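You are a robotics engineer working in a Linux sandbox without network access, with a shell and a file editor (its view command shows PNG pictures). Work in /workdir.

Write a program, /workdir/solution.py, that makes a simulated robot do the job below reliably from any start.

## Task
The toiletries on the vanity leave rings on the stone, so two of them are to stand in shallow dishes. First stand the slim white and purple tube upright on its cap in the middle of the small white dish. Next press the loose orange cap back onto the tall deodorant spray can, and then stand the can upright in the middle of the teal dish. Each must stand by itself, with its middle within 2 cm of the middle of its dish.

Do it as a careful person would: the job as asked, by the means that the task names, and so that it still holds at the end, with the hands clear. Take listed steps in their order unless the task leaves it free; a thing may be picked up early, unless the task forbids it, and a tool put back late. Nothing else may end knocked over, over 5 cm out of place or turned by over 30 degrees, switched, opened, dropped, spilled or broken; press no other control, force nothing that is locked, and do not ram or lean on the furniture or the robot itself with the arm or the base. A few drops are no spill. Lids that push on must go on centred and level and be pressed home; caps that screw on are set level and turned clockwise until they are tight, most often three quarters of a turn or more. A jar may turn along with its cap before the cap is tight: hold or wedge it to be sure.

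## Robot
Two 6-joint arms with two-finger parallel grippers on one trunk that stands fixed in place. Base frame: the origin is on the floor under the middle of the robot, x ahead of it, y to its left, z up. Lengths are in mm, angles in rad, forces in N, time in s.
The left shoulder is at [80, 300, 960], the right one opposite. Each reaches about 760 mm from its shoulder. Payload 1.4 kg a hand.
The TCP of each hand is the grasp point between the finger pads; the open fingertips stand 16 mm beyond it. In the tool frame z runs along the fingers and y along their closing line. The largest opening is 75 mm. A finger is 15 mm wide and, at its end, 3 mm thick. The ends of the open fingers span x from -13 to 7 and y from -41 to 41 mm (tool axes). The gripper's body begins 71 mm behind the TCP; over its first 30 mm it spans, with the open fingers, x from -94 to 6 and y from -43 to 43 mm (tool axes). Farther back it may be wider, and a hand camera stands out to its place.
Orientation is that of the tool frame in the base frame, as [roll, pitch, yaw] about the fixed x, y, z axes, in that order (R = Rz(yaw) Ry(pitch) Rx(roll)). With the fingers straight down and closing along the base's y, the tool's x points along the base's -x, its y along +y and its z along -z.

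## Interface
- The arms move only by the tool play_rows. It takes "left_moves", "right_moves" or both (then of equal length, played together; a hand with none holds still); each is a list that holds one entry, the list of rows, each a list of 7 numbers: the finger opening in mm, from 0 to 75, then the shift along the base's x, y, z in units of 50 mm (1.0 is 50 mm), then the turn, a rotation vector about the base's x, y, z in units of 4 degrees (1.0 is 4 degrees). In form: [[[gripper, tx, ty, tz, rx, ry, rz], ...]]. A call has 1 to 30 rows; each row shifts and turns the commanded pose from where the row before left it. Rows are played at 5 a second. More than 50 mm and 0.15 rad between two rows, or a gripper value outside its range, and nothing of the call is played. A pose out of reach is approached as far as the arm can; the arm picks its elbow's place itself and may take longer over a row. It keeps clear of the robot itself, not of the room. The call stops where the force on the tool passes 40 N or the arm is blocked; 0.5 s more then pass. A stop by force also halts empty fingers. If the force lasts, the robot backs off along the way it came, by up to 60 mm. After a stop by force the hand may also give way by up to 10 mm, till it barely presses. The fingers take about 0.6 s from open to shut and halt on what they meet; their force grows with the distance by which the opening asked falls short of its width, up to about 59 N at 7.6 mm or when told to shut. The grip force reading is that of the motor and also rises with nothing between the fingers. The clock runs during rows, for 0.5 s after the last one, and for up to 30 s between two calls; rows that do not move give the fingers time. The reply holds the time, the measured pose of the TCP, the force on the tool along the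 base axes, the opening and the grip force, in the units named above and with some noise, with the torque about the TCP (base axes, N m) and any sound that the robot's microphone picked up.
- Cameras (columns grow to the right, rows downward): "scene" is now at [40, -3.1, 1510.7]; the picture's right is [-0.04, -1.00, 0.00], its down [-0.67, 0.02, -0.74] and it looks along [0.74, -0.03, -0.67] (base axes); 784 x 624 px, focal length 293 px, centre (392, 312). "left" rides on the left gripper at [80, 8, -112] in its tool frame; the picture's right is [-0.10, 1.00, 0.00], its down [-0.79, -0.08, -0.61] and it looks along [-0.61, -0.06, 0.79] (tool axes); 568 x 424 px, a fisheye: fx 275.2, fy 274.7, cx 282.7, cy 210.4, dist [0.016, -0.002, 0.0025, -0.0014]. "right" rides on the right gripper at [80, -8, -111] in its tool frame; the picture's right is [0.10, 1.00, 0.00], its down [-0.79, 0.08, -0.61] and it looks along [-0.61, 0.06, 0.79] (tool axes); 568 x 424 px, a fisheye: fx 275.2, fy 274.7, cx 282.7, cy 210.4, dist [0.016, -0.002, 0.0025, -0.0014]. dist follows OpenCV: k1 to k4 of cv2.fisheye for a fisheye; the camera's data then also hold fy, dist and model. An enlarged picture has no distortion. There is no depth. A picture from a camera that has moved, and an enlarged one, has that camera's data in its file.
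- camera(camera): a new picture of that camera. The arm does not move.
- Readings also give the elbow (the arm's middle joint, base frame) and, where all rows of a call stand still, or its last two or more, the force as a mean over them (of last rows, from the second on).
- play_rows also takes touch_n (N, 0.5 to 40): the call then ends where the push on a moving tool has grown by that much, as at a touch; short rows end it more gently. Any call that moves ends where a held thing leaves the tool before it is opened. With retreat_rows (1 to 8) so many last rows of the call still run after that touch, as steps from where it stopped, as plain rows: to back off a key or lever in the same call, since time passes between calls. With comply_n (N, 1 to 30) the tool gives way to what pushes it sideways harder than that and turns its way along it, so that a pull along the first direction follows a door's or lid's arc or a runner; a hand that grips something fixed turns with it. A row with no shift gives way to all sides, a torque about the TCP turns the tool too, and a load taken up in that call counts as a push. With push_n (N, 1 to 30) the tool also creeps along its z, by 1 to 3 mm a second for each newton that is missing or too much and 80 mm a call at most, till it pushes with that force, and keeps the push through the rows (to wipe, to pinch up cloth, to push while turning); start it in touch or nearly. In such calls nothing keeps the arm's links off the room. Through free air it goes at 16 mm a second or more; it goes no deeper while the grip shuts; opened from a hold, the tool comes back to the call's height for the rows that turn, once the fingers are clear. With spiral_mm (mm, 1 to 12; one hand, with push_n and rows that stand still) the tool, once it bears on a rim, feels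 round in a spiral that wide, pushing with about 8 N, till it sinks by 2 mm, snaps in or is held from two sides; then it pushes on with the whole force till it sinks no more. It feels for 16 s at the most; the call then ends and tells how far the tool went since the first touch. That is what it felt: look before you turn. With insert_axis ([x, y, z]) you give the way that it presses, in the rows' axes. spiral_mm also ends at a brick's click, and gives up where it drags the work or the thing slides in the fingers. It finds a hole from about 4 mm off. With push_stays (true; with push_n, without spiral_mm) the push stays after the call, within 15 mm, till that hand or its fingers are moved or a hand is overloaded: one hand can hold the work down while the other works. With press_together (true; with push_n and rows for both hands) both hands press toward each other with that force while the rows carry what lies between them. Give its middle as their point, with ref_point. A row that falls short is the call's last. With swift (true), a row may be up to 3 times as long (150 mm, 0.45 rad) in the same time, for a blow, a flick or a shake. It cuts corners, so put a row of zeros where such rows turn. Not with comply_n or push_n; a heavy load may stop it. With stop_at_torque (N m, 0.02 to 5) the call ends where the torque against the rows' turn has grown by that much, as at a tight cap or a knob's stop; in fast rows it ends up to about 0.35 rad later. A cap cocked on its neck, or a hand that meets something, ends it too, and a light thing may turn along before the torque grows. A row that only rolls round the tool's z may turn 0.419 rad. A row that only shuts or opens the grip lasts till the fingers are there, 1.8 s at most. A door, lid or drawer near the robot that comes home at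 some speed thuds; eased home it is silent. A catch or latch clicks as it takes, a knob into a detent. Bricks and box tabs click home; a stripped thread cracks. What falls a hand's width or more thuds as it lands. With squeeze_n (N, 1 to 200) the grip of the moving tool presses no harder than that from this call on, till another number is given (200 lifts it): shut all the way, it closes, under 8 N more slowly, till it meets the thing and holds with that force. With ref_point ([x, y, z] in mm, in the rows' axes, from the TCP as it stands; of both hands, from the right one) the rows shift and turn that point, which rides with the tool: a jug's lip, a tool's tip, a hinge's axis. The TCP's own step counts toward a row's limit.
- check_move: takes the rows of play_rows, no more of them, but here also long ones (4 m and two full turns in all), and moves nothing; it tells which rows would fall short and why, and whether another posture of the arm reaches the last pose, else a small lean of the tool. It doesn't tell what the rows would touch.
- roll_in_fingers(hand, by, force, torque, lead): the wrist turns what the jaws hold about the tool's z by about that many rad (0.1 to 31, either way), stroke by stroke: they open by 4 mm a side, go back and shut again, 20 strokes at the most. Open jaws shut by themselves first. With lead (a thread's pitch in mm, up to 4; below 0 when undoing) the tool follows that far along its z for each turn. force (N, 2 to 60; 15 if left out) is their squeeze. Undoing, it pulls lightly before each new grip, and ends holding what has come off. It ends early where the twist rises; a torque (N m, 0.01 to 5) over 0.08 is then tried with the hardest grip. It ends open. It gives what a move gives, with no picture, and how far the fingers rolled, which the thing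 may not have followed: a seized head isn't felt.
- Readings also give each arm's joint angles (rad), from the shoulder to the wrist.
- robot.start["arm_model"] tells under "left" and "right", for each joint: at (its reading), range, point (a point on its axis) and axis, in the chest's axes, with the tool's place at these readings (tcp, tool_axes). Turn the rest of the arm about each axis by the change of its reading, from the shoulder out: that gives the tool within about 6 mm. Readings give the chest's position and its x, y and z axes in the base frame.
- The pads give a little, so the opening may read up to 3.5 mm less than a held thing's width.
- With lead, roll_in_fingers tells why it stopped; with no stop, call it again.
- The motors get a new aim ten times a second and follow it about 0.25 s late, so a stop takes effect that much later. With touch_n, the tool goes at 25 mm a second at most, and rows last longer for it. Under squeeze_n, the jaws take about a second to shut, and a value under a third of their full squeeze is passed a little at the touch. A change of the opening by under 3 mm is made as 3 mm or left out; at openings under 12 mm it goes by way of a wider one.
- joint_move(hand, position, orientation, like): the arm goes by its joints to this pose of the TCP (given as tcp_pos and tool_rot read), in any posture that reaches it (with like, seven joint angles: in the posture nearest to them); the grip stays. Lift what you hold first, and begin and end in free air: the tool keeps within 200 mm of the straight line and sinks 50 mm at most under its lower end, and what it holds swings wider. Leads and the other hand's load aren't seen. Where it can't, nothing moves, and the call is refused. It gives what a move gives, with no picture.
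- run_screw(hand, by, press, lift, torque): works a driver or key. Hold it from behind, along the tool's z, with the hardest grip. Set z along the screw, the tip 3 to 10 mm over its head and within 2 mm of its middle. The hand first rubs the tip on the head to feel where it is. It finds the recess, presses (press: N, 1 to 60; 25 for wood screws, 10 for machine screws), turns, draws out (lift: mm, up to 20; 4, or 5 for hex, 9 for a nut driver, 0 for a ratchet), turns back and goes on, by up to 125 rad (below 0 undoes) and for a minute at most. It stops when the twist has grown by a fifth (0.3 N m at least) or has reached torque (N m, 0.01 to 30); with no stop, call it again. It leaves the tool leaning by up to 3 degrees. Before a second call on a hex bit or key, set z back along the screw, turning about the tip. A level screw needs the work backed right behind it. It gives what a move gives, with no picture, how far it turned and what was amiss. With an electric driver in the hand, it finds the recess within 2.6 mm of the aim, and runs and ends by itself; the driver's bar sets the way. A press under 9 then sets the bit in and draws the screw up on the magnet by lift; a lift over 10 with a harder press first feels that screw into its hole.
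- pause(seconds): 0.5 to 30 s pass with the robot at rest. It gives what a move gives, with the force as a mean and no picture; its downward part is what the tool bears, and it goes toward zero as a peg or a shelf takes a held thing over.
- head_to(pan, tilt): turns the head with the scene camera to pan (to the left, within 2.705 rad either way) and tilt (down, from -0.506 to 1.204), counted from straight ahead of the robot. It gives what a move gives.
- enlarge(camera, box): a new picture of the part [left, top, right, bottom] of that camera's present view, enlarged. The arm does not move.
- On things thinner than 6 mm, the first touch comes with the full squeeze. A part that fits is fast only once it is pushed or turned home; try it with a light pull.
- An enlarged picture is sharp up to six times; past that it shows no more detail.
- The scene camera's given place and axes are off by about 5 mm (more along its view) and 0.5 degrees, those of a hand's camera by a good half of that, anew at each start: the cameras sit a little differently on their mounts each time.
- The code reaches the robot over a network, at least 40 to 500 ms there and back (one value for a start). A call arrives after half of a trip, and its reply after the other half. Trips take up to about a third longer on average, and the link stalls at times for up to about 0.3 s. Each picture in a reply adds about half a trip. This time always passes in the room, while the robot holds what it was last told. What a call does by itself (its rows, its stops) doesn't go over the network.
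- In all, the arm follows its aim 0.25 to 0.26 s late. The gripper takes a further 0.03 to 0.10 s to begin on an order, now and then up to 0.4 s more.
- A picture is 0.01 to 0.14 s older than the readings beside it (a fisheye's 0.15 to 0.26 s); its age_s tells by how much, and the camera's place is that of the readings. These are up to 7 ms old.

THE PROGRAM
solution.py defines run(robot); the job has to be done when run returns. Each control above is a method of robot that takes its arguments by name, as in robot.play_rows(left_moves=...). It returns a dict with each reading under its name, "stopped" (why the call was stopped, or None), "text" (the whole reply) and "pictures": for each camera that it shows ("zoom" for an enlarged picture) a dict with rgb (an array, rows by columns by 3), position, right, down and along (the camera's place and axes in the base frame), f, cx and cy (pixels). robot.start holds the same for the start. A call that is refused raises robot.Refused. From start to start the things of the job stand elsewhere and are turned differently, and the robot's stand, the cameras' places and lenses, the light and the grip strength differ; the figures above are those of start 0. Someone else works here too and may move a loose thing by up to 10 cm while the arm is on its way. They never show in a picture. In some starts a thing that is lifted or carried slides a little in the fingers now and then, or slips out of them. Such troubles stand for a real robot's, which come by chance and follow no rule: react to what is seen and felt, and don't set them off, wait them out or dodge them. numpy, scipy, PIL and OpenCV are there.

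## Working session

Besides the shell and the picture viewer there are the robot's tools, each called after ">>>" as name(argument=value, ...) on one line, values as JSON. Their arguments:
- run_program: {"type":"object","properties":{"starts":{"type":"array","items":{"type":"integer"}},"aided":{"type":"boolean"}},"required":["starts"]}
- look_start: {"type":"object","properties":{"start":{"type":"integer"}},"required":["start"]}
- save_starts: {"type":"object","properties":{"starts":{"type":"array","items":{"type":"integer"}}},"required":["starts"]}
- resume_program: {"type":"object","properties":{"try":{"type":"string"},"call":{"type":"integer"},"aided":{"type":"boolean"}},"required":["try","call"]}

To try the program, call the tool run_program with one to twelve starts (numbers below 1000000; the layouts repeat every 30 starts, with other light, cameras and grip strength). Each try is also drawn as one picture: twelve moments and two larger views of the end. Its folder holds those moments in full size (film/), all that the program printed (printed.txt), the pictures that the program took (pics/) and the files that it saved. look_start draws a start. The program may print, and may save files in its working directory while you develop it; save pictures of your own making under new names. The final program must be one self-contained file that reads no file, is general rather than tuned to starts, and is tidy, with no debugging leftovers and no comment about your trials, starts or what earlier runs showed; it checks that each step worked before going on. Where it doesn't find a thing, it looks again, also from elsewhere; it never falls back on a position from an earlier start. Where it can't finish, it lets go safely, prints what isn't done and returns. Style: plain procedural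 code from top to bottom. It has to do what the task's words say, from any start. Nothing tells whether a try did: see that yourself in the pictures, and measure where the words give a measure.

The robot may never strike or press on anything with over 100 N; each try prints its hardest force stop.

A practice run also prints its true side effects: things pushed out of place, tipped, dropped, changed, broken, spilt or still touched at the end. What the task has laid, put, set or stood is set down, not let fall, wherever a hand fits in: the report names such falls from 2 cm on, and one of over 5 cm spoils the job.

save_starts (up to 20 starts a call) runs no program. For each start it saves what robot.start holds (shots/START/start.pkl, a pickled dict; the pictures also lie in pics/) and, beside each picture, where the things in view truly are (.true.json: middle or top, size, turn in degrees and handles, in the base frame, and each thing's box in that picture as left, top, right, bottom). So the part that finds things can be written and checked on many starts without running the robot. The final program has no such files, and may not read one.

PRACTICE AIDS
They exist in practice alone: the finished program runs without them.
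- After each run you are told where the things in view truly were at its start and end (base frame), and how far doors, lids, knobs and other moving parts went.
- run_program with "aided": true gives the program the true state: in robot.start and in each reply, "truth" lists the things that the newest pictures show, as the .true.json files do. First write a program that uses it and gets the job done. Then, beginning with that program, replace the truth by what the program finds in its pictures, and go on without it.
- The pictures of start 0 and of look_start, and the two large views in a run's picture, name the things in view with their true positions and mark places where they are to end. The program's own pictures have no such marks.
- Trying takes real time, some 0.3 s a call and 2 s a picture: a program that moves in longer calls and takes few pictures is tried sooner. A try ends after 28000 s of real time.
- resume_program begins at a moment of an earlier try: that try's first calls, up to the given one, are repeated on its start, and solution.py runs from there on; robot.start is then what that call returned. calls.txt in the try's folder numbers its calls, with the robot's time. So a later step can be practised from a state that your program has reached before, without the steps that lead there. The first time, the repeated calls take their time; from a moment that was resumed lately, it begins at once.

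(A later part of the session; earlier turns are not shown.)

View /workdir/pics/m0.png

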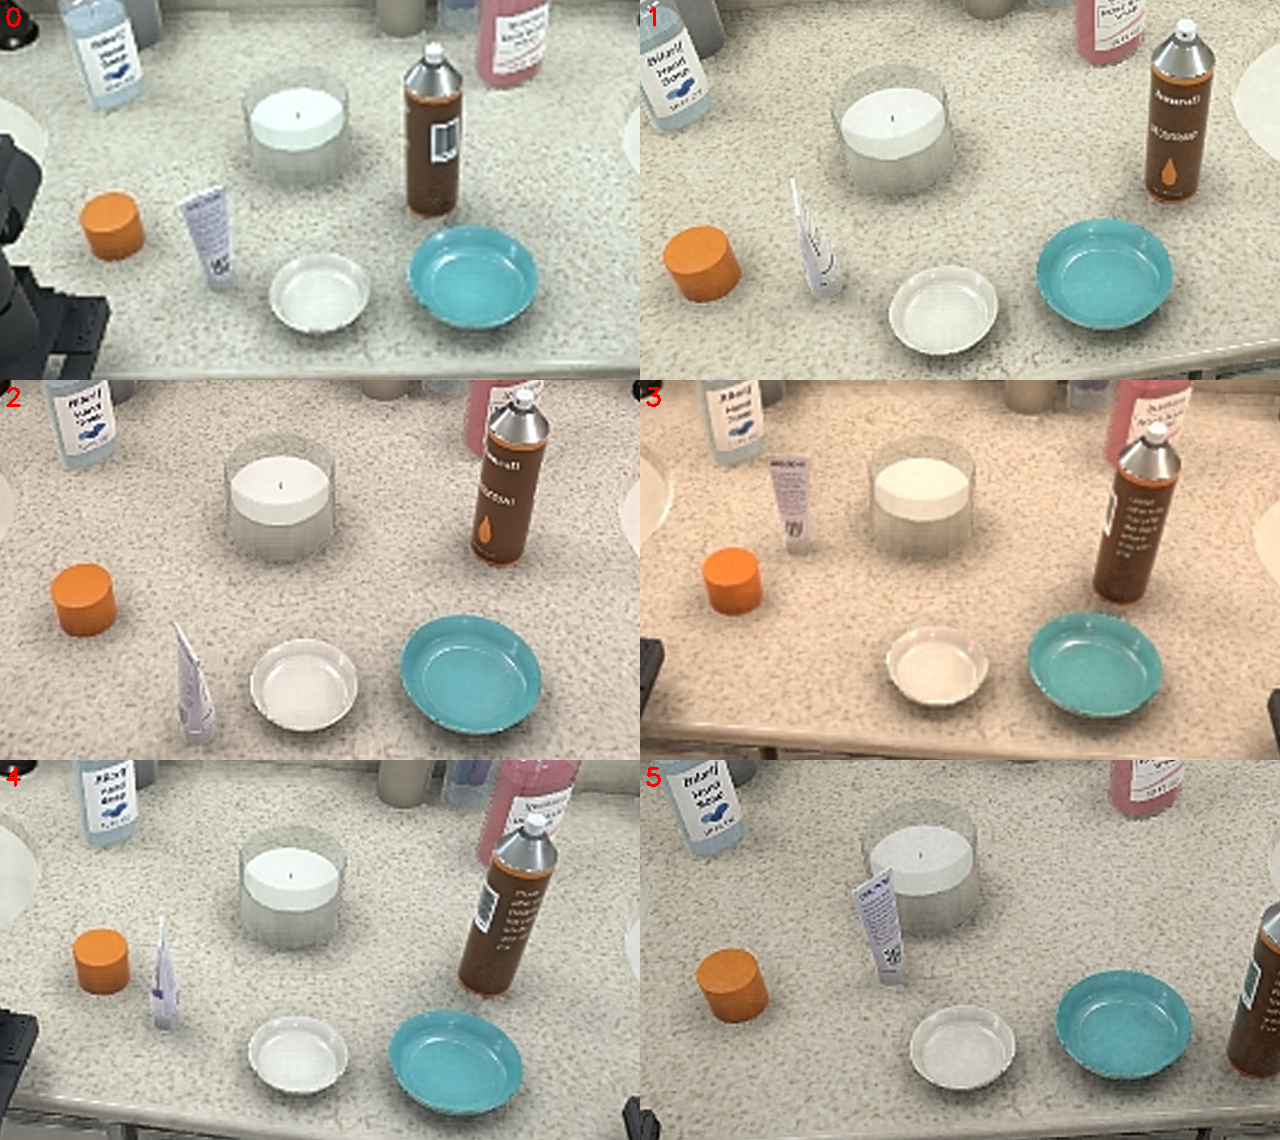

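View /workdir/pics/m6.png

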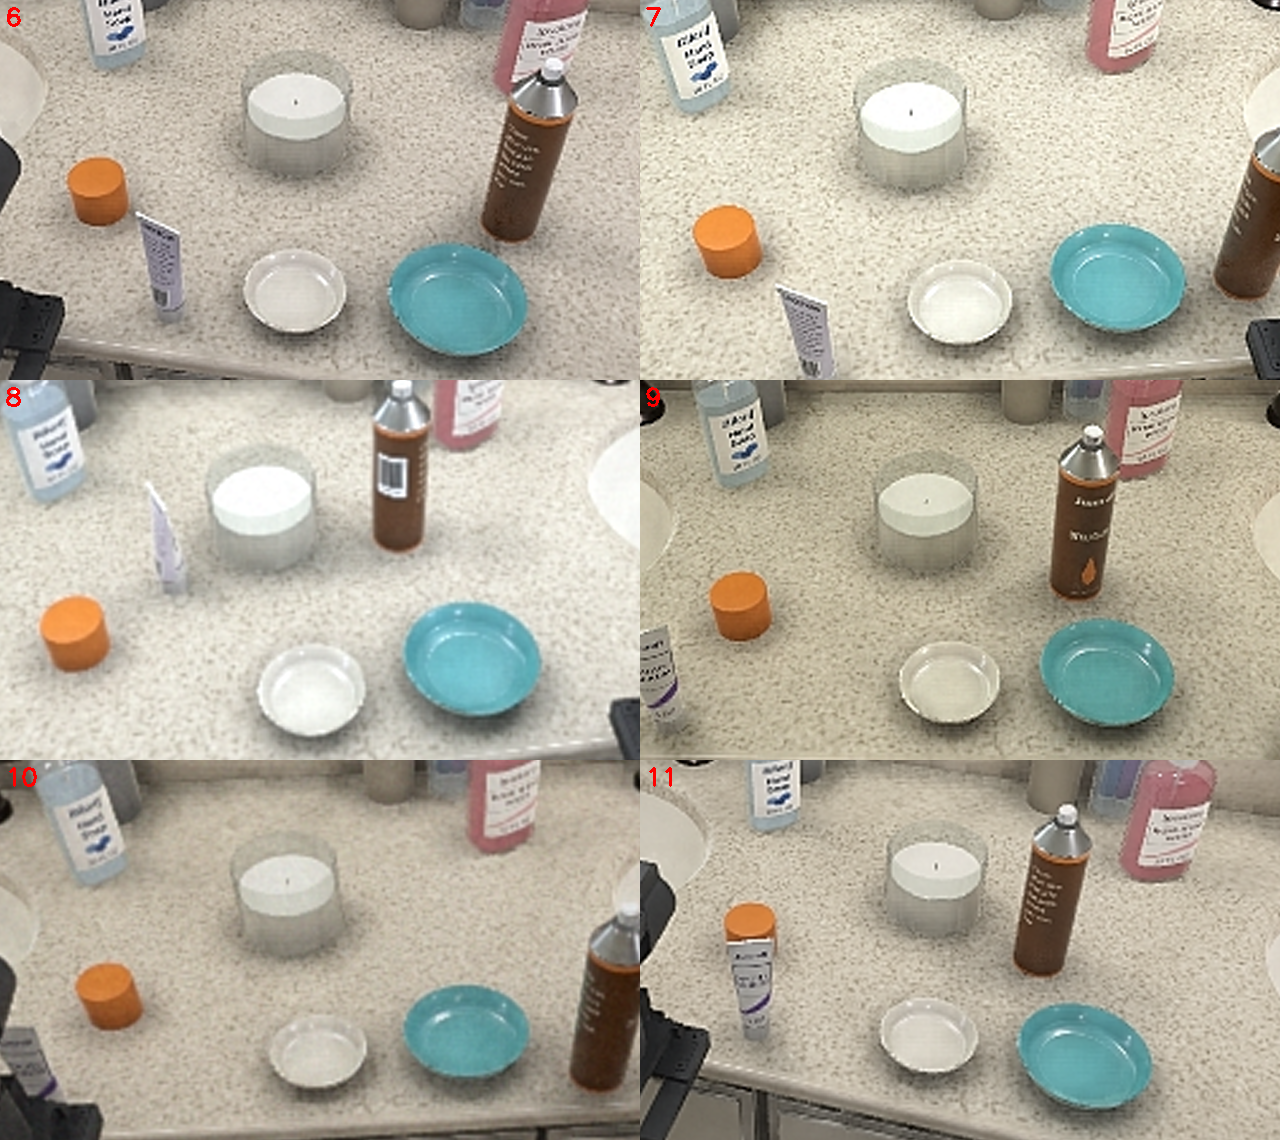

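```bash
mkdir -p /workdir/dev; cd /workdir/dev; cat > kin.py <<'E'
import numpy as np
from scipy.spatial.transform import Rotation as Rot
def rv(v): return Rot.from_rotvec(v).as_matrix()
def tool_R(pitch,yaw):
    p,y=np.radians(pitch),np.radians(yaw)
    z=np.array([np.cos(p)*np.cos(y),np.cos(p)*np.sin(y),-np.sin(p)]); yy=np.array([-np.sin(y),np.cos(y),0])
    return np.column_stack([np.cross(yy,z),yy,z])
def fk(m,q,chest=np.array([0,0,960.])):
    R=np.eye(3); t=chest.copy(); pts=[];axs=[]
    for i in range(7):
        p=np.array(m['point'][i]); a=np.array(m['axis'][i])
        pts.append(R@p+t); axs.append(R@a)
        Ri=rv(a*(q[i]-m['at'][i]))
        t=t+R@(p-Ri@p); R=R@Ri
    return R@np.array(m['tcp'])+t, R@np.array(m['tool_axes']).T, np.array(pts), np.array(axs)
def ik(m,p,R,q0=None):
    q=np.array(m['at'] if q0 is None else q0,float); lo,hi=np.array(m['range']).T
    for it in range(60):
        pp,RR,pts,axs=fk(m,q)
        e=np.r_[p-pp,200*Rot.from_matrix(R@RR.T).as_rotvec()]
        if np.abs(e).max()<0.05: break
        J=np.vstack([np.cross(axs,pp-pts).T,200*axs.T])
        dq=np.linalg.solve(J.T@J+100*np.eye(7),J.T@e)
        q=np.clip(q+dq*min(1,0.4/np.abs(dq).max()),lo,hi)
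    return q,np.linalg.norm(e)
if __name__=='__main__':
    import pickle
    s=pickle.load(open('../shots/0/start.pkl','rb')); m=s['arm_model']['left']
    s1=pickle.load(open('../shots/1/start.pkl','rb'))
    print(fk(m,s1['left_joint angles'])[:2], s1['left_tcp_pos'])
    for z in (920,940,1000,1065,1100):
      for pitch in (10,20,30,40,50,60,75):
        ok=[x for x in range(250,850,10) if ik(m,np.array([x,300,z]),tool_R(pitch,0))[1]<1]
        print(z,pitch,(ok[0],ok[-1]) if ok else None, end=' | ')
      print()
E
python3 kin.py
```

```text
(array([305.44446697, 297.8018103 , 885.25934179]), array([[-0.99992822,  0.00801735,  0.00148899],
       [ 0.00800007,  0.99991744, -0.00672794],
       [-0.00158977, -0.0066995 , -0.9999889 ]])) [305.7, 297.7, 885.1]
920 10 (390, 820) | 920 20 (270, 800) | 920 30 (250, 770) | 920 40 (250, 730) | 920 50 (250, 680) | 920 60 (250, 640) | 920 75 (250, 570) | 
940 10 (370, 820) | 940 20 (270, 790) | 940 30 (250, 760) | 940 40 (250, 720) | 940 50 (250, 680) | 940 60 (250, 630) | 940 75 (250, 560) | 
1000 10 (270, 810) | 1000 20 (250, 780) | 1000 30 (250, 740) | 1000 40 (250, 700) | 1000 50 (250, 650) | 1000 60 (250, 600) | 1000 75 (250, 520) | 
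1065 10 (250, 790) | 1065 20 (250, 750) | 1065 30 (250, 710) | 1065 40 (250, 660) | 1065 50 (250, 600) | 1065 60 (250, 550) | 1065 75 (250, 440) | 
1100 10 (250, 770) | 1100 20 (250, 730) | 1100 30 (250, 680) | 1100 40 (250, 630) | 1100 50 (250, 580) | 1100 60 (250, 520) | 1100 75 None | 
```

```bash
cd /workdir; cat > dev/base.py <<'E'
import numpy as np, pickle, cv2, time, os
from scipy.spatial.transform import Rotation as Rot
def rv(v): return Rot.from_rotvec(v).as_matrix()
def tool_R(pitch,yaw):
    p,y=np.radians(pitch),np.radians(yaw)
    z=np.array([np.cos(p)*np.cos(y),np.cos(p)*np.sin(y),-np.sin(p)]); yy=np.array([-np.sin(y),np.cos(y),0])
    return np.column_stack([np.cross(yy,z),yy,z])
def pose(r,h): return np.array(r[h+'_tcp_pos']),Rot.from_euler('xyz',r[h+'_tool_rot']).as_matrix()
LOG=[]
def keep(tag,r):
    LOG.append((tag,r)); pickle.dump(LOG,open('log.pkl','wb')); return r
def rows_between(p0,R0,p1,R1,g,step=30,astep=0.12,hold=2):
    d=p1-p0; w=Rot.from_matrix(R1@R0.T).as_rotvec()
    n=int(max(1,np.ceil(np.linalg.norm(d)/step),np.ceil(np.linalg.norm(w)/astep)))
    return [[g,*(d/n/50),*(np.degrees(w)/n/4)]]*n+[[g,0,0,0,0,0,0]]*hold
def proj(p,X):
    d=np.array(X)-p['position']; z=d@p['along']
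    return p['cx']+p['f']*(d@p['right'])/z, p['cy']+p['f']*(d@p['down'])/z
E
cat > dev/e1.py <<'E'
def run(robot):
    r=robot.start
    print(os.getcwd(), r.keys())
    T={t['name']:t for t in r['truth']} if isinstance(r['truth'],list) else r['truth']
    print(r['truth'])
    sc=r['pictures']['scene']
    for n in ('night serum','deodorant spray','deodorant cap','shell dish'):
        u,v=proj(sc,T[n]['centre'])
        z=keep('zoom '+n,robot.enlarge(camera='scene',box=[int(u-65),int(v-52),int(u+65),int(v+52)]))
        print(z['text'], {k:(v if k!='rgb' else v.shape) for k,v in z['pictures']['zoom'].items()})
    for h,y in (('left',300),('right',-300)):
        p,R=pose(r,h)
        p1=np.array([p[0],y,1000.]); 
        r=robot.play_rows(**{h+'_moves':[rows_between(p,R,p1,R,75)]})
        print('cmd',p1,'got',r[h+'_tcp_pos'],r[h+'_tool_rot'],r['time_s'],list(r['pictures']))
        p2=np.array([400,y*0.7,1050.]); R2=tool_R(45,-np.sign(y)*30)
        r=robot.play_rows(**{h+'_moves':[rows_between(p1,R,p2,R2,75)]})
        print('cmd',p2,Rot.from_matrix(R2).as_euler('xyz'),'got',r[h+'_tcp_pos'],r[h+'_tool_rot'],r['time_s'])
        for i in range(3):
            r=robot.play_rows(**{h+'_moves':[[[75,0,0,0,0,0,0]]]})
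            print('zero',r[h+'_tcp_pos'],r[h+'_tool_rot'],r['time_s'],r[h+'_wrist_force'])
        for i in range(4):
            r=robot.play_rows(**{h+'_moves':[[[75,0,0,0.04,0,0,0]]]})
            print('up2',r[h+'_tcp_pos'],r[h+'_tool_rot'],r['time_s'],r[h+'_wrist_force'])
        for i in range(4):
            r=robot.play_rows(**{h+'_moves':[[[75,0,0.04,0,0,0,0]]]})
            print('y2',r[h+'_tcp_pos'],r[h+'_tool_rot'],r['time_s'],r[h+'_wrist_force'])
        print(r['text'])
        c=keep(h,robot.camera(camera=h))
        print(c['text'],c.get('truth'))
        z=keep(h+' zoom',robot.enlarge(camera=h,box=[142,60,426,272]))
        print({k:(v if k!='rgb' else v.shape) for k,v in z['pictures']['zoom'].items()})
    c=keep('scene',robot.camera(camera='scene'))
    u,v=proj(sc,[370,0,1080])
    keep('sz',robot.enlarge(camera='scene',box=[int(u-200),int(v-160),int(u+200),int(v+160)]))
E
cat dev/base.py dev/e1.py > solution.py
```

```text
(no output)
```

>>> run_program(starts=[0], aided=true)

```text
start 0: the program ran to its end; ended at 33 s after 36 calls; force stops 0; side effects: none; picture: runs/004_start0/film.png
truly, at the start (base frame, mm): night serum middle [547.0, 158.0, 950.0], turned 121.0 degrees; shell dish middle [520.0, 70.0, 906.0], turned 0.0 degrees; deodorant spray middle [639.0, -30.0, 986.0], turned 165.0 degrees; ring dish middle [530.0, -60.0, 908.0], turned 0.0 degrees; deodorant cap middle [600.0, 260.0, 914.0], turned 0.0 degrees; jar candle middle [710.0, 98.0, 932.0], turned 0.0 degrees; top vanity drawer middle [643.0, 41.0, 765.0], slid to 0.0 (shut 0.0, open 390.0); hand soap middle [812.0, 305.0, 971.0], turned -50.0 degrees
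truly, at the end (base frame, mm): night serum middle [547.0, 158.0, 950.0], turned 121.0 degrees; shell dish middle [520.0, 70.0, 906.0], turned 0.0 degrees; deodorant spray middle [639.0, -30.0, 986.0], turned 165.0 degrees; ring dish middle [530.0, -60.0, 908.0], turned 0.0 degrees; deodorant cap middle [600.0, 260.0, 914.0], turned 0.0 degrees; jar candle middle [710.0, 98.0, 932.0], turned 0.0 degrees; hand soap pump middle [806.0, 300.0, 1074.0], slid to -0.0 (shut 0.0, open 14.0); top vanity drawer middle [643.0, 41.0, 765.0], slid to 0.0 (shut 0.0, open 390.0); hand soap middle [812.0, 305.0, 971.0], turned -50.0 degrees; rose hand wash pump middle [834.0, -129.0, 1074.0], slid to -0.0 (shut 0.0, open 14.0)
truly, parts that move: top vanity drawer slides from 0 (shut) to 390 (open) mm: 0 at the start, 0 to 0 on the way, 0 at the end; hand soap pump slides from 0 (shut) to 14 (open) mm: -0 at the start, -0 to -0 on the way, -0 at the end; rose hand wash pump slides from 0 (shut) to 14 (open) mm: -0 at the start, -0 to -0 on the way, -0 at the end
18.1, 1053.8]
left_tool_rot: [-3.136, 0.777, 2.627]
left_wrist_force: [-0.9, -2.1, -1.4]
left_wrist_torque: [-0.02, -0.02, 0.04]
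left_finger_gap: 74.9
left_grasp_force: 0.0
left_joint angles: [0.147, -0.19, 0.0, 1.847, 0.744, 1.311, -0.269]
left_elbow: [30.0, 304.0, 1218.9]
right_tcp_pos: [399.5, -203.4, 1053.3]
right_tool_rot: [3.137, 0.78, -2.622]
right_wrist_force: [-0.9, -1.8, -3.0]
right_wrist_torque: [0.0, 0.01, 0.02]
right_finger_gap: 74.9
right_grasp_force: 0.0
right_joint angles: [0.197, -0.187, 0.0, 1.85, 0.726, 1.34, -0.234]
right_elbow: [31.0, -306.2, 1218.9]
right joints allow a turn about the tool's z of: [2.443, -1.92]
chest position: [0.1, -0.1, 959.9]
chest axes: [[1.0, 0.0, 0.0], [0.0, 1.0, 0.0], [0.0, 0.0, 1.0]]
head pan, tilt: [-0.035, 0.737]
taken [{'name': 'night serum', 'centre': [547.0, 158.0, 950.0], 'size': [39.0, 27.0, 110.0], 'yaw': 121.0, 'tilt': 0, 'foot_top_z': [895.0, 1005.0]}, {'name': 'shell dish', 'centre': [520.0, 70.0, 906.0], 'size': [84.0, 82.0, 21.0], 'yaw': 0.0, 'tilt': 0, 'foot_top_z': [895.0, 916.0]}, {'name': 'deodorant spray', 'centre': [639.0, -30.0, 986.0], 'size': [50.0, 50.0, 182.0], 'yaw': 165.0, 'tilt': 0, 'foot_top_z': [895.0, 1077.0]}, {'name': 'ring dish', 'centre': [530.0, -60.0, 908.0], 'size': [110.0, 107.0, 27.0], 'yaw': 0.0, 'tilt': 0, 'foot_top_z': [895.0, 922.0]}, {'name': 'deodorant cap', 'centre': [600.0, 260.0, 914.0], 'size': [53.0, 48.0, 39.0], 'yaw': 0.0, 'tilt': 0, 'foot_top_z': [895.0, 934.0]}, {'name': 'jar candle', 'centre': [710.0, 98.0, 932.0], 'size': [100.0, 100.0, 75.0], 'yaw': 0.0, 'tilt': 0, 'foot_top_z': [895.0, 970.0]}, {'name': 'hand soap pump', 'centre': [806.0, 300.0, 1074.0], 'moves': 'slides', 'axis': [0.0, 0.0, -1.0], 'now': -0.0, 'shut_open': [0.0, 14.0]}, {'name': 'top vanity drawer', 'centre': [643.0, 41.0, 765.0], 'handles': [[434.0, 41.0, 778.0]], 'moves': 'slides', 'axis': [-1.0, 0.0, 0.0], 'now': 0.0, 'shut_open':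 [0.0, 390.0]}, {'name': 'hand soap', 'centre': [812.0, 305.0, 971.0], 'size': [62.0, 43.0, 152.0], 'yaw': -50.0, 'tilt': 0, 'foot_top_z': [895.0, 1047.0]}, {'name': 'rose hand wash pump', 'centre': [834.0, -129.0, 1074.0], 'moves': 'slides', 'axis': [0.0, 0.0, -1.0], 'now': -0.0, 'shut_open': [0.0, 14.0]}]
{'position': array([ 284.7, -278.8, 1076.8]), 'right': array([-0.5593,  0.8265, -0.0645]), 'down': array([0.0748, 0.1278, 0.989 ]), 'along': array([ 0.8256,  0.5482, -0.1333]), 'f': 448.1, 'cx': 280.6, 'cy': 378.6, 'age_s': 0.215, 'rgb': (568, 568, 3)}
```

```bash
cd /workdir; ls -R runs/004_start0 | head -70; cut -c1-400 runs/004_start0/printed.txt | grep -v -E "^(left|right|chest|head)_?" | head -60; head -20 runs/004_start0/calls.txt | cut -c1-200
```

```text
runs/004_start0:
calls.txt
film
film.png
log.pkl
pics
printed.txt
solution.py

runs/004_start0/film:
00_0s.png
01_6s.png
02_6s.png
03_11s.png
04_16s.png
05_16s.png
06_22s.png
07_22s.png
08_28s.png
09_32s.png
10_32s.png
11_33s.png

runs/004_start0/pics:
000_left.json
000_left.png
000_right.json
000_right.png
000_scene.json
000_scene.png
001_zoom.json
001_zoom.png
002_zoom.json
002_zoom.png
003_zoom.json
003_zoom.png
004_zoom.json
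004_zoom.png
020_left.json
020_left.png
021_zoom.json
021_zoom.png
038_right.json
038_right.png
039_zoom.json
039_zoom.png
040_scene.json
040_scene.png
041_zoom.json
041_zoom.png
/workdir/runs/004_start0 dict_keys(['stopped', 'text', 'time_s', 'left_tcp_pos', 'left_tool_rot', 'left_wrist_force', 'left_wrist_torque', 'left_finger_gap', 'left_grasp_force', 'left_joint angles', 'left_elbow', 'right_tcp_pos', 'right_tool_rot', 'right_wrist_force', 'right_wrist_torque', 'right_finger_gap', 'right_grasp_force', 'right_joint angles', 'right_elbow', 'chest position', 'chest axes',
[{'name': 'night serum', 'centre': [547.0, 158.0, 950.0], 'size': [39.0, 27.0, 110.0], 'yaw': 121.0, 'tilt': 0, 'foot_top_z': [895.0, 1005.0]}, {'name': 'shell dish', 'centre': [520.0, 70.0, 906.0], 'size': [84.0, 82.0, 21.0], 'yaw': 0.0, 'tilt': 0, 'foot_top_z': [895.0, 916.0]}, {'name': 'deodorant spray', 'centre': [639.0, -30.0, 986.0], 'size': [50.0, 50.0, 182.0], 'yaw': 165.0, 'tilt': 0, 'foo
6.00 times; it has an f, cx and cy of its own {'position': array([  40. ,   -3.1, 1510.7]), 'right': array([-0.0354, -0.9994,  0.    ]), 'down': array([-0.6713,  0.0238, -0.7408]), 'along': array([ 0.7403, -0.0262, -0.6717]), 'f': 1760.4, 'cx': 818.0, 'cy': 132.0, 'age_s': 0.029, 'rgb': (624, 784, 3)}
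6.00 times; it has an f, cx and cy of its own {'position': array([  40. ,   -3.1, 1510.7]), 'right': array([-0.0354, -0.9994,  0.    ]), 'down': array([-0.6713,  0.0238, -0.7408]), 'along': array([ 0.7403, -0.0262, -0.6717]), 'f': 1760.4, 'cx': 380.0, 'cy': 348.0, 'age_s': 0.05, 'rgb': (624, 784, 3)}
6.00 times; it has an f, cx and cy of its own {'position': array([  40. ,   -3.1, 1510.7]), 'right': array([-0.0354, -0.9994,  0.    ]), 'down': array([-0.6713,  0.0238, -0.7408]), 'along': array([ 0.7403, -0.0262, -0.6717]), 'f': 1760.4, 'cx': 1010.0, 'cy': 156.0, 'age_s': 0.027, 'rgb': (624, 784, 3)}
6.00 times; it has an f, cx and cy of its own {'position': array([  40. ,   -3.1, 1510.7]), 'right': array([-0.0354, -0.9994,  0.    ]), 'down': array([-0.6713,  0.0238, -0.7408]), 'along': array([ 0.7403, -0.0262, -0.6717]), 'f': 1760.4, 'cx': 602.0, 'cy': 18.0, 'age_s': 0.037, 'rgb': (624, 784, 3)}
cmd [ 396.5  300.  1000. ] got [393.8, 301.3, 997.3] [-3.137, -0.011, 3.131] 3.1 []
cmd [ 400.  210. 1050.] [-3.14159265  0.78539816  2.61799388] got [401.1, 211.8, 1050.2] [-3.136, 0.778, 2.634] 5.8
zero [401.1, 211.8, 1050.2] [-3.136, 0.778, 2.634] 6.8 [2.4, 0.0, 1.6]
zero [401.1, 211.8, 1050.2] [-3.136, 0.778, 2.634] 7.7 [3.5, -0.1, 2.1]
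zero [401.1, 211.8, 1050.2] [-3.136, 0.778, 2.634] 8.6 [3.0, 0.4, 2.2]
up2 [400.9, 211.9, 1050.7] [-3.137, 0.78, 2.633] 9.5 [-0.4, 0.2, -1.9]
up2 [400.6, 212.0, 1050.3] [-3.136, 0.779, 2.634] 10.4 [-0.1, 0.1, -0.7]
up2 [399.9, 212.0, 1050.5] [-3.135, 0.775, 2.636] 11.4 [-0.5, 0.7, -2.8]
up2 [399.5, 212.2, 1052.5] [-3.135, 0.777, 2.636] 12.3 [-1.2, 1.2, -2.0]
y2 [399.7, 212.8, 1053.2] [-3.134, 0.777, 2.632] 13.2 [0.2, -0.8, -3.4]
y2 [399.7, 214.1, 1053.4] [-3.136, 0.777, 2.627] 14.1 [1.3, -0.7, -0.5]
y2 [400.0, 215.7, 1053.4] [-3.136, 0.777, 2.627] 15.1 [0.2, -0.6, -2.3]
y2 [400.1, 218.2, 1053.8] [-3.136, 0.777, 2.627] 16.0 [-0.4, -0.5, -1.4]
time_s: 16.0
taken [{'name': 'night serum', 'centre': [547.0, 158.0, 950.0], 'size': [39.0, 27.0, 110.0], 'yaw': 121.0, 'tilt': 0, 'foot_top_z': [895.0, 1005.0]}, {'name': 'shell dish', 'centre': [520.0, 70.0, 906.0], 'size': [84.0, 82.0, 21.0], 'yaw': 0.0, 'tilt': 0, 'foot_top_z': [895.0, 916.0]}, {'name': 'deodorant spray', 'centre': [639.0, -30.0, 986.0], 'size': [50.0, 50.0, 182.0], 'yaw': 165.0, 'tilt': 0
{'position': array([ 287.7,  291.9, 1077.8]), 'right': array([0.5523, 0.8311, 0.0649]), 'down': array([ 0.0784, -0.1293,  0.9886]), 'along': array([ 0.83  , -0.5408, -0.1365]), 'f': 448.1, 'cx': 280.6, 'cy': 378.6, 'age_s': 0.254, 'rgb': (568, 568, 3)}
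cmd [ 397.6 -300.  1000. ] got [397.2, -299.1, 998.2] [-3.135, 0.0, -3.131] 18.5 []
cmd [ 400. -210. 1050.] [ 3.14159265  0.78539816 -2.61799388] got [402.4, -212.9, 1048.4] [3.14, 0.781, -2.634] 21.2
zero [402.4, -212.9, 1048.4] [3.14, 0.781, -2.634] 22.1 [3.4, -0.5, 2.6]
zero [402.4, -212.9, 1048.4] [3.14, 0.781, -2.634] 23.0 [3.0, -1.3, 2.1]
zero [402.4, -212.9, 1048.4] [3.14, 0.781, -2.634] 23.9 [3.4, -0.2, 1.1]
up2 [401.9, -211.7, 1049.3] [3.14, 0.782, -2.63] 24.8 [0.4, -0.3, -0.1]
up2 [401.5, -211.8, 1049.2] [3.14, 0.78, -2.63] 25.8 [1.2, -0.8, -0.7]
up2 [401.4, -211.7, 1051.2] [3.14, 0.778, -2.63] 26.7 [-0.6, -0.5, -3.3]
up2 [401.4, -211.6, 1052.5] [3.14, 0.78, -2.63] 27.6 [-0.1, -0.6, -2.8]
y2 [401.2, -210.4, 1052.6] [3.14, 0.78, -2.627] 28.5 [-3.1, -2.4, -4.8]
y2 [400.7, -207.2, 1053.4] [3.138, 0.782, -2.62] 29.4 [-0.4, 0.7, -2.7]
y2 [399.9, -205.6, 1053.2] [3.138, 0.78, -2.622] 30.3 [-0.1, -1.8, -1.4]
y2 [399.5, -203.4, 1053.3] [3.137, 0.78, -2.622] 31.2 [-0.9, -1.8, -3.0]
time_s: 31.2
taken [{'name': 'night serum', 'centre': [547.0, 158.0, 950.0], 'size': [39.0, 27.0, 110.0], 'yaw': 121.0, 'tilt': 0, 'foot_top_z': [895.0, 1005.0]}, {'name': 'shell dish', 'centre': [520.0, 70.0, 906.0], 'size': [84.0, 82.0, 21.0], 'yaw': 0.0, 'tilt': 0, 'foot_top_z': [895.0, 916.0]}, {'name': 'deodorant spray', 'centre': [639.0, -30.0, 986.0], 'size': [50.0, 50.0, 182.0], 'yaw': 165.0, 'tilt': 0
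{'position': array([ 284.7, -278.8, 1076.8]), 'right': array([-0.5593,  0.8265, -0.0645]), 'down': array([0.0748, 0.1278, 0.989 ]), 'along': array([ 0.8256,  0.5482, -0.1333]), 'f': 448.1, 'cx': 280.6, 'cy': 378.6, 'age_s': 0.215, 'rgb': (568, 568, 3)}
1 0.1 s enlarge
2 0.5 s enlarge
3 0.8 s enlarge
4 1.1 s enlarge
5 3.1 s play_rows
6 5.8 s play_rows
7 6.8 s play_rows
8 7.7 s play_rows
9 8.6 s play_rows
10 9.5 s play_rows
11 10.4 s play_rows
12 11.4 s play_rows
13 12.3 s play_rows
14 13.2 s play_rows
15 14.1 s play_rows
16 15.1 s play_rows
17 16.0 s play_rows
18 16.2 s camera
19 16.5 s enlarge
20 18.5 s play_rows
```

```bash
cd /workdir; cat > dev/mk.py <<'E'
import sys,cv2,numpy as np
def mont(ims,cols,out,h=420):
    ims=[cv2.imread(i) if isinstance(i,str) else i for i in ims]
    ims=[cv2.resize(i,(int(i.shape[1]*h/i.shape[0]),h),interpolation=cv2.INTER_AREA) for i in ims]
    rows=[np.hstack(ims[i:i+cols]) for i in range(0,len(ims),cols)]
    W=max(r.shape[1] for r in rows)
    cv2.imwrite(out,np.vstack([np.pad(r,((0,0),(0,W-r.shape[1]),(0,0))) for r in rows]))
if __name__=='__main__':
    mont(sys.argv[3:],int(sys.argv[1]),'/workdir/pics/v.png',int(sys.argv[2]))
E
cd runs/004_start0/pics; python3 /workdir/dev/mk.py 2 560 001_zoom.png 002_zoom.png 003_zoom.png 041_zoom.png; cp /workdir/pics/v.png /workdir/pics/v2.png;  python3 /workdir/dev/mk.py 2 500 020_left.png 021_zoom.png 038_right.png 039_zoom.png
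```

```text
(no output)
```

View /workdir/pics/v2.png

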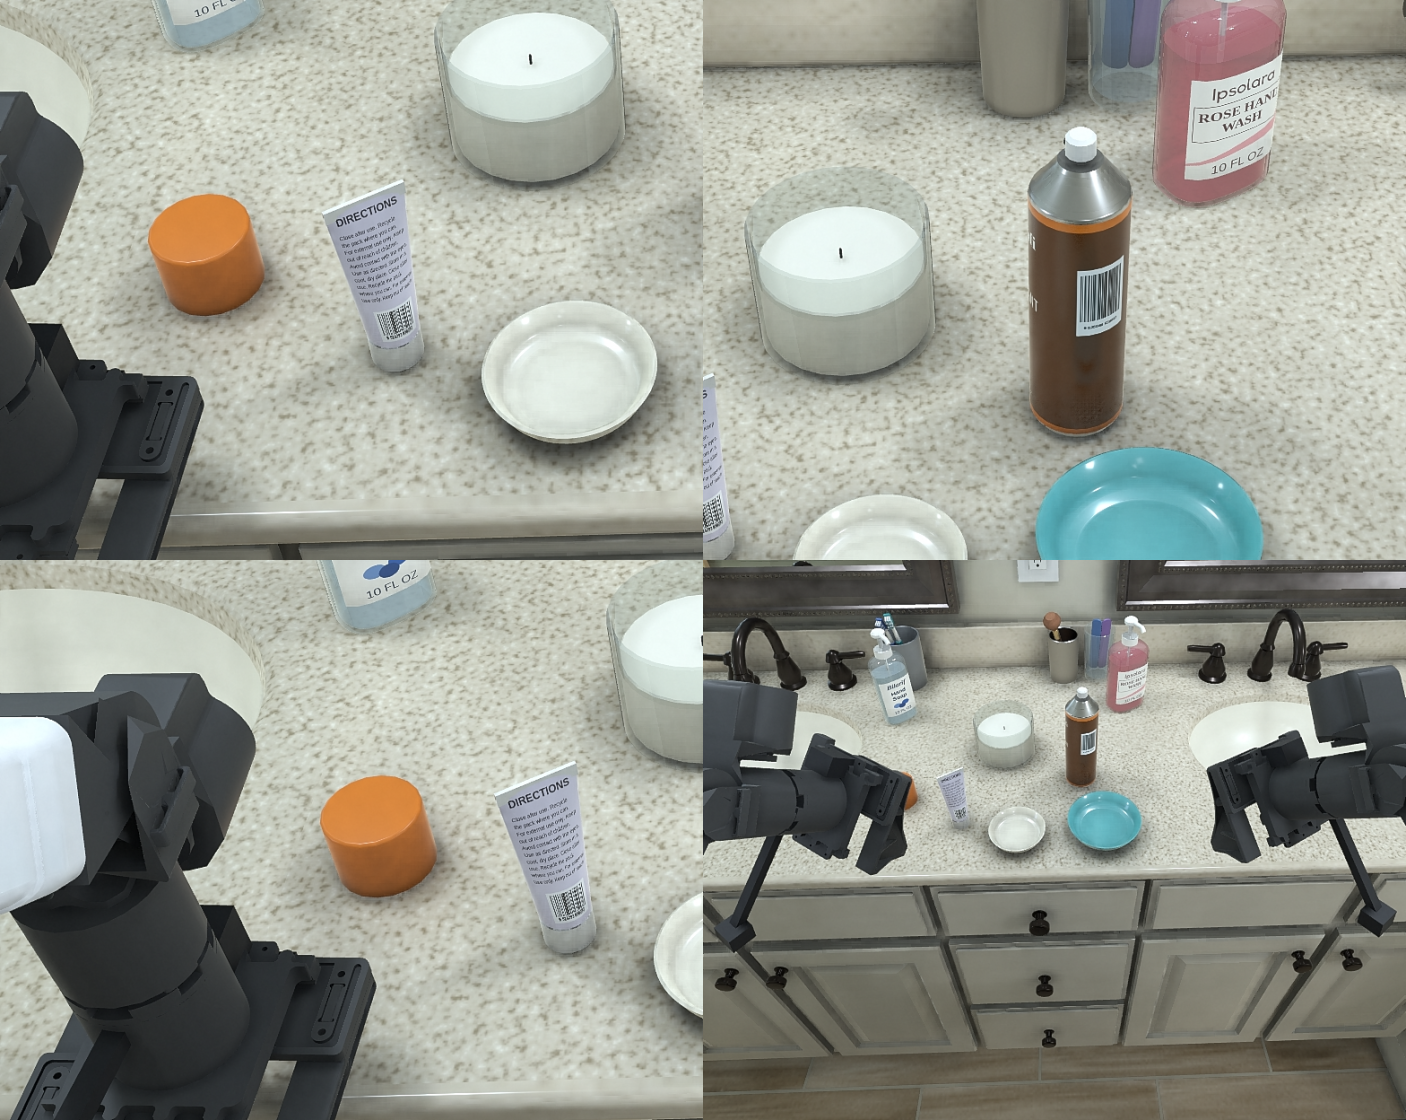

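View /workdir/pics/v.png

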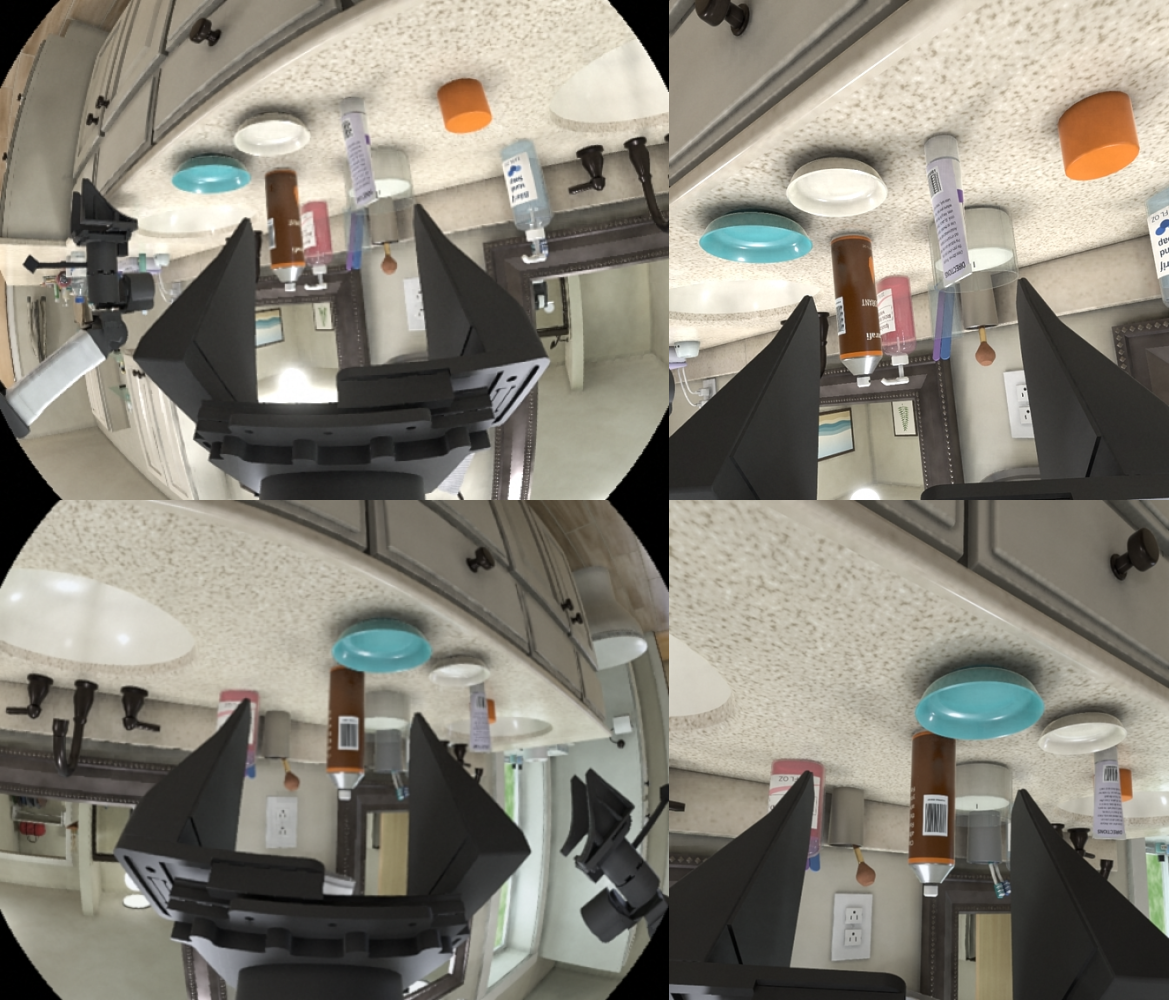

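```bash
cd /workdir; cat > dev/e2.py <<'E'
def run(robot):
    r=robot.start
    keep('start',r)
    T={t['name']:t for t in r['truth']}
    wd=np.array(T['shell dish']['centre'])
    cmd={h:pose(r,h) for h in ('left','right')}
    def go(h,p,R,g=75):
        p=np.array(p,float)
        rows=rows_between(*cmd[h],p,R,g)
        for i in range(0,len(rows),30):
            r=robot.play_rows(**{h+'_moves':[rows[i:i+30]]})
        cmd[h]=(p,R)
        print(h,np.round(p),np.round(np.array(r[h+'_tcp_pos'])-p,1),r['stopped'])
        return r
    for h,s in (('left',1),('right',-1)):
        p,R=cmd[h]
        go(h,[p[0]-20,p[1],1000],R)
        go(h,[300,s*400,1080],tool_R(45,s*20))
    robot.head_to(pan=0,tilt=0.8)
    sc=keep('scene',robot.camera(camera='scene'))['pictures']['scene']
    for dy,w in ((0,150),(-180,90),(0,90),(180,90)):
        u,v=proj(sc,wd+[90,dy,20])
        keep('sz',robot.enlarge(camera='scene',box=[int(u-w),int(v-w*.8),int(u+w),int(v+w*.8)]))
    for h,s in (('left',1),('right',-1)):
        for (dx,y,z,pi,yw) in [(-130,250,1080,45,-20),(-80,200,1110,60,-10),(-80,100,1110,45,-35),(-110,100,1000,40,-30),(-110,200,960,40,-10),(-110,250,1000,20,-10),(-110,0,1020,20,-45),(-110,50,1110,45,0),(-130,250,1080,45,-20)]:
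            go(h,[wd[0]+dx,s*y,z],tool_R(pi,s*yw))
            keep(h,robot.camera(camera=h))
        go(h,[300,s*400,1080],tool_R(45,s*20))
    # gripper views
    go('left',[330,60,1130],tool_R(20,-80))
    go('right',[300,-280,1130],tool_R(30,60))
    keep('grip',robot.camera(camera='right'))
    u,v=proj(sc,[330,150,1170])
    keep('gripz',robot.enlarge(camera='scene',box=[int(u-150),int(v-120),int(u+150),int(v+120)]))
E
cat dev/base.py dev/e2.py > solution.py
```

```text
(no output)
```

>>> run_program(starts=[0,3,5], aided=true)

```text
start 0: the program ran to its end; ended at 70 s after 52 calls; force stops 0; side effects: none; picture: runs/005_start0/film.png
truly, at the start (base frame, mm): night serum middle [547.0, 158.0, 950.0], turned 121.0 degrees; shell dish middle [520.0, 70.0, 906.0], turned 0.0 degrees; deodorant spray middle [639.0, -30.0, 986.0], turned 165.0 degrees; ring dish middle [530.0, -60.0, 908.0], turned 0.0 degrees; deodorant cap middle [600.0, 260.0, 914.0], turned 0.0 degrees; jar candle middle [710.0, 98.0, 932.0], turned 0.0 degrees; top vanity drawer middle [643.0, 41.0, 765.0], slid to 0.0 (shut 0.0, open 390.0); hand soap middle [812.0, 305.0, 971.0], turned -50.0 degrees
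truly, at the end (base frame, mm): night serum middle [547.0, 158.0, 950.0], turned 121.0 degrees; shell dish middle [520.0, 70.0, 906.0], turned 0.0 degrees; deodorant spray middle [639.0, -30.0, 986.0], turned 165.0 degrees; ring dish middle [530.0, -60.0, 908.0], turned 0.0 degrees; deodorant cap middle [600.0, 260.0, 914.0], turned 0.0 degrees; jar candle middle [710.0, 98.0, 932.0], turned 0.0 degrees
truly, parts that move: top vanity drawer slides from 0 (shut) to 390 (open) mm: 0 at the start, 0 to 0 on the way, 0 at the end; hand soap pump slides from 0 (shut) to 14 (open) mm: -0 at the start, -0 to -0 on the way, -0 at the end; dental tape lid turns from 0 (shut) to 120 (open) degrees: -0 at the start, -0 to -0 on the way, -0 at the end; rose hand wash pump slides from 0 (shut) to 14 (open) mm: -0 at the start, -0 to -0 on the way, -0 at the end
left [ 376.  297. 1000.] [-3.1  1.3 -4.7] None
left [ 300.  400. 1080.] [-0.8 -1.1  1.8] None
right [ 378. -299. 1000.] [-0.2  0.3 -5.8] None
right [ 300. -400. 1080.] [0.1 0.5 0.2] None
left [ 390.  250. 1080.] [-3.6  0.  -2.8] None
left [ 440.  200. 1110.] [-1.6 -0.4 -0.7] None
left [ 440.  100. 1110.] [-0.5  0.7 -2.1] None
left [ 410.  100. 1000.] [-0.1 -0.8 -0.6] None
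left [410. 200. 960.] [-0.1 -1.   0.4] None
left [ 410.  250. 1000.] [-1.  -1.8  0.4] None
left [ 410.    0. 1020.] [-1.4  0.5 -1.8] None
left [ 410.   50. 1110.] [-1.1 -1.3  0.9] None
left [ 390.  250. 1080.] [ 1.5 -2.5 -0.5] None
left [ 300.  400. 1080.] [2.6 0.8 3.2] None
right [ 390. -250. 1080.] [-2.  -0.5 -2.9] None
right [ 440. -200. 1110.] [ 0.4 -0.9  1.5] None
right [ 440. -100. 1110.] [ 2.6 -1.  -3. ] None
right [ 410. -100. 1000.] [ 1.4 -0.6 -2.9] None
right [ 410. -200.  960.] [-0.9  4.3 -1.6] None
right [ 410. -250. 1000.] [0.9 1.4 0. ] None
right [ 410.    0. 1020.] [ 0.2 -2.4 -1.4] None
right [ 410.  -50. 1110.] [-0.4 -0.4 -0.2] None
right [ 390. -250. 1080.] [ 1.9 -0.6 -1.2] None
right [ 300. -400. 1080.] [2.5 0.7 1.6] None
left [ 330.   60. 1130.] [-2.3  0.4 -4.4] None
right [ 300. -280. 1130.] [ 0.  -8.8 -7. ] None

start 3: the program ran to its end; ended at 67 s after 52 calls; force stops 0; side effects: none; picture: runs/005_start3/film.png
truly, at the start (base frame, mm): night serum middle [669.0, 164.0, 950.0], turned 93.0 degrees; shell dish middle [520.0, 20.0, 906.0], turned 0.0 degrees; deodorant spray middle [640.0, -141.0, 986.0], turned 48.0 degrees; ring dish middle [530.0, -110.0, 908.0], turned 0.0 degrees; deodorant cap middle [600.0, 210.0, 914.0], turned 0.0 degrees; top vanity drawer middle [643.0, -9.0, 765.0], slid to 0.0 (shut 0.0, open 390.0); jar candle middle [710.0, 48.0, 932.0], turned 0.0 degrees; hand soap middle [812.0, 255.0, 971.0], turned -50.0 degrees
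truly, at the end (base frame, mm): night serum middle [669.0, 164.0, 950.0], turned 93.0 degrees; shell dish middle [520.0, 20.0, 906.0], turned 0.0 degrees; deodorant spray middle [640.0, -141.0, 986.0], turned 48.0 degrees; ring dish middle [530.0, -110.0, 908.0], turned 0.0 degrees; deodorant cap middle [600.0, 210.0, 914.0], turned 0.0 degrees; jar candle middle [710.0, 48.0, 932.0], turned 0.0 degrees
truly, parts that move: top vanity drawer slides from 0 (shut) to 390 (open) mm: 0 at the start, 0 to 0 on the way, 0 at the end; hand soap pump slides from 0 (shut) to 14 (open) mm: -0 at the start, -0 to -0 on the way, -0 at the end; dental tape lid turns from 0 (shut) to 120 (open) degrees: -0 at the start, -0 to -0 on the way, -0 at the end; rose hand wash pump slides from 0 (shut) to 14 (open) mm: -0 at the start, -0 to -0 on the way, -0 at the end
left [ 380.  302. 1000.] [-0.5  0.3 -5.3] None
left [ 300.  400. 1080.] [-1.8 -0.2 -0.5] None
right [ 377. -303. 1000.] [ 0.6 -0.7 -4.5] None
right [ 300. -400. 1080.] [0.5 0.2 1. ] None
left [ 390.  250. 1080.] [-0.1  2.1 -0.3] None
left [ 440.  200. 1110.] [ 0.   1.  -0.4] None
left [ 440.  100. 1110.] [ 2.7  0.7 -4.4] None
left [ 410.  100. 1000.] [ 0.9  2.7 -3.7] None
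left [410. 200. 960.] [ 0.6  0.  -2.4] None
left [ 410.  250. 1000.] [ 0.1 -1.5 -2.6] None
left [ 410.    0. 1020.] [0.  0.  4.3] None
left [ 410.   50. 1110.] [-0.6 -0.5 -0.9] None
left [ 390.  250. 1080.] [ 1.  -0.9 -1.7] None
left [ 300.  400. 1080.] [ 1.3 -0.2  0.5] None
right [ 390. -250. 1080.] [-2.5 -0.2 -4.4] None
right [ 440. -200. 1110.] [-1.1  0.1  0.8] None
right [ 440. -100. 1110.] [ 1.5 -1.9 -4.3] None
right [ 410. -100. 1000.] [ 2.8 -0.9  0.8] None
right [ 410. -200.  960.] [-0.2  3.4 -0.9] None
right [ 410. -250. 1000.] [-1.4  1.8  0.2] None
right [ 410.    0. 1020.] [-0.4 -3.5  0.1] None
right [ 410.  -50. 1110.] [-1.  -0.3 -0.5] None
right [ 390. -250. 1080.] [ 3.   1.3 -0.3] None
right [ 300. -400. 1080.] [0.2 0.2 0. ] None
left [ 330.   60. 1130.] [-0.9  0.7 -2. ] None
right [ 300. -280. 1130.] [-0.1 -5.8 -5.3] None

start 5: the program ran to its end; ended at 64 s after 52 calls; force stops 0; side effects: none; picture: runs/005_start5/film.png
truly, at the start (base frame, mm): night serum middle [567.0, 80.0, 950.0], turned 133.0 degrees; shell dish middle [470.0, 20.0, 906.0], turned 0.0 degrees; deodorant spray middle [453.0, -217.0, 986.0], turned 46.0 degrees; ring dish middle [480.0, -110.0, 908.0], turned 0.0 degrees; deodorant cap middle [550.0, 210.0, 914.0], turned 0.0 degrees; top vanity drawer middle [593.0, -9.0, 765.0], slid to 0.0 (shut 0.0, open 390.0); jar candle middle [660.0, 48.0, 932.0], turned 0.0 degrees
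truly, at the end (base frame, mm): night serum middle [567.0, 80.0, 950.0], turned 133.0 degrees; shell dish middle [470.0, 20.0, 906.0], turned 0.0 degrees; deodorant spray middle [453.0, -217.0, 986.0], turned 46.0 degrees; ring dish middle [480.0, -110.0, 908.0], turned 0.0 degrees; deodorant cap middle [550.0, 210.0, 914.0], turned 0.0 degrees; jar candle middle [660.0, 48.0, 932.0], turned 0.0 degrees
truly, parts that move: top vanity drawer slides from 0 (shut) to 390 (open) mm: 0 at the start, 0 to 0 on the way, 0 at the end; hand soap pump slides from 0 (shut) to 14 (open) mm: -0 at the start, -0 to -0 on the way, -0 at the end; dental tape lid turns from 0 (shut) to 120 (open) degrees: -0 at the start, -0 to -0 on the way, -0 at the end; rose hand wash pump slides from 0 (shut) to 14 (open) mm: -0 at the start, -0 to -0 on the way, -0 at the end
left [ 285.  300. 1000.] [-2.8  1.  -2.4] None
left [ 300.  400. 1080.] [-0.7 -0.5  1.6] None
right [ 282. -301. 1000.] [ 0.3  0.8 -4.2] None
right [ 300. -400. 1080.] [ 0.6 -1.1  0.8] None
left [ 340.  250. 1080.] [-4.   2.3 -2.7] None
left [ 390.  200. 1110.] [0.7 1.  0.6] None
left [ 390.  100. 1110.] [ 2.2  0.  -2.2] None
left [ 360.  100. 1000.] [ 2.   1.2 -0.2] None
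left [360. 200. 960.] [ 0.8 -2.3 -0.5] None
left [ 360.  250. 1000.] [ 1.1 -1.9  2. ] None
left [ 360.    0. 1020.] [-0.8  2.4 -2.3] None
left [ 360.   50. 1110.] [-1.1 -0.9 -0.6] None
left [ 340.  250. 1080.] [ 2.9 -2.4  0.7] None
left [ 300.  400. 1080.] [-0.4 -1.4 -1. ] None
right [ 340. -250. 1080.] [-3.7 -1.4 -4. ] None
right [ 390. -200. 1110.] [-0.4 -0.5  0. ] None
right [ 390. -100. 1110.] [ 0.9 -2.2 -0.7] None
right [ 360. -100. 1000.] [ 2.5 -0.4  0. ] None
right [ 360. -200.  960.] [-0.6  1.8 -0.1] None
right [ 360. -250. 1000.] [0.4 0.3 0.4] None
right [ 360.    0. 1020.] [-1.4 -2.3 -4. ] None
right [ 360.  -50. 1110.] [-1.2  0.2 -1.3] None
right [ 340. -250. 1080.] [4.  0.9 0.1] None
right [ 300. -400. 1080.] [-1.2  1.9 -1.7] None
left [ 330.   60. 1130.] [-2.3  1.2 -5. ] None
right [ 300. -280. 1130.] [ 1.3 -8.9 -6.3] None
```

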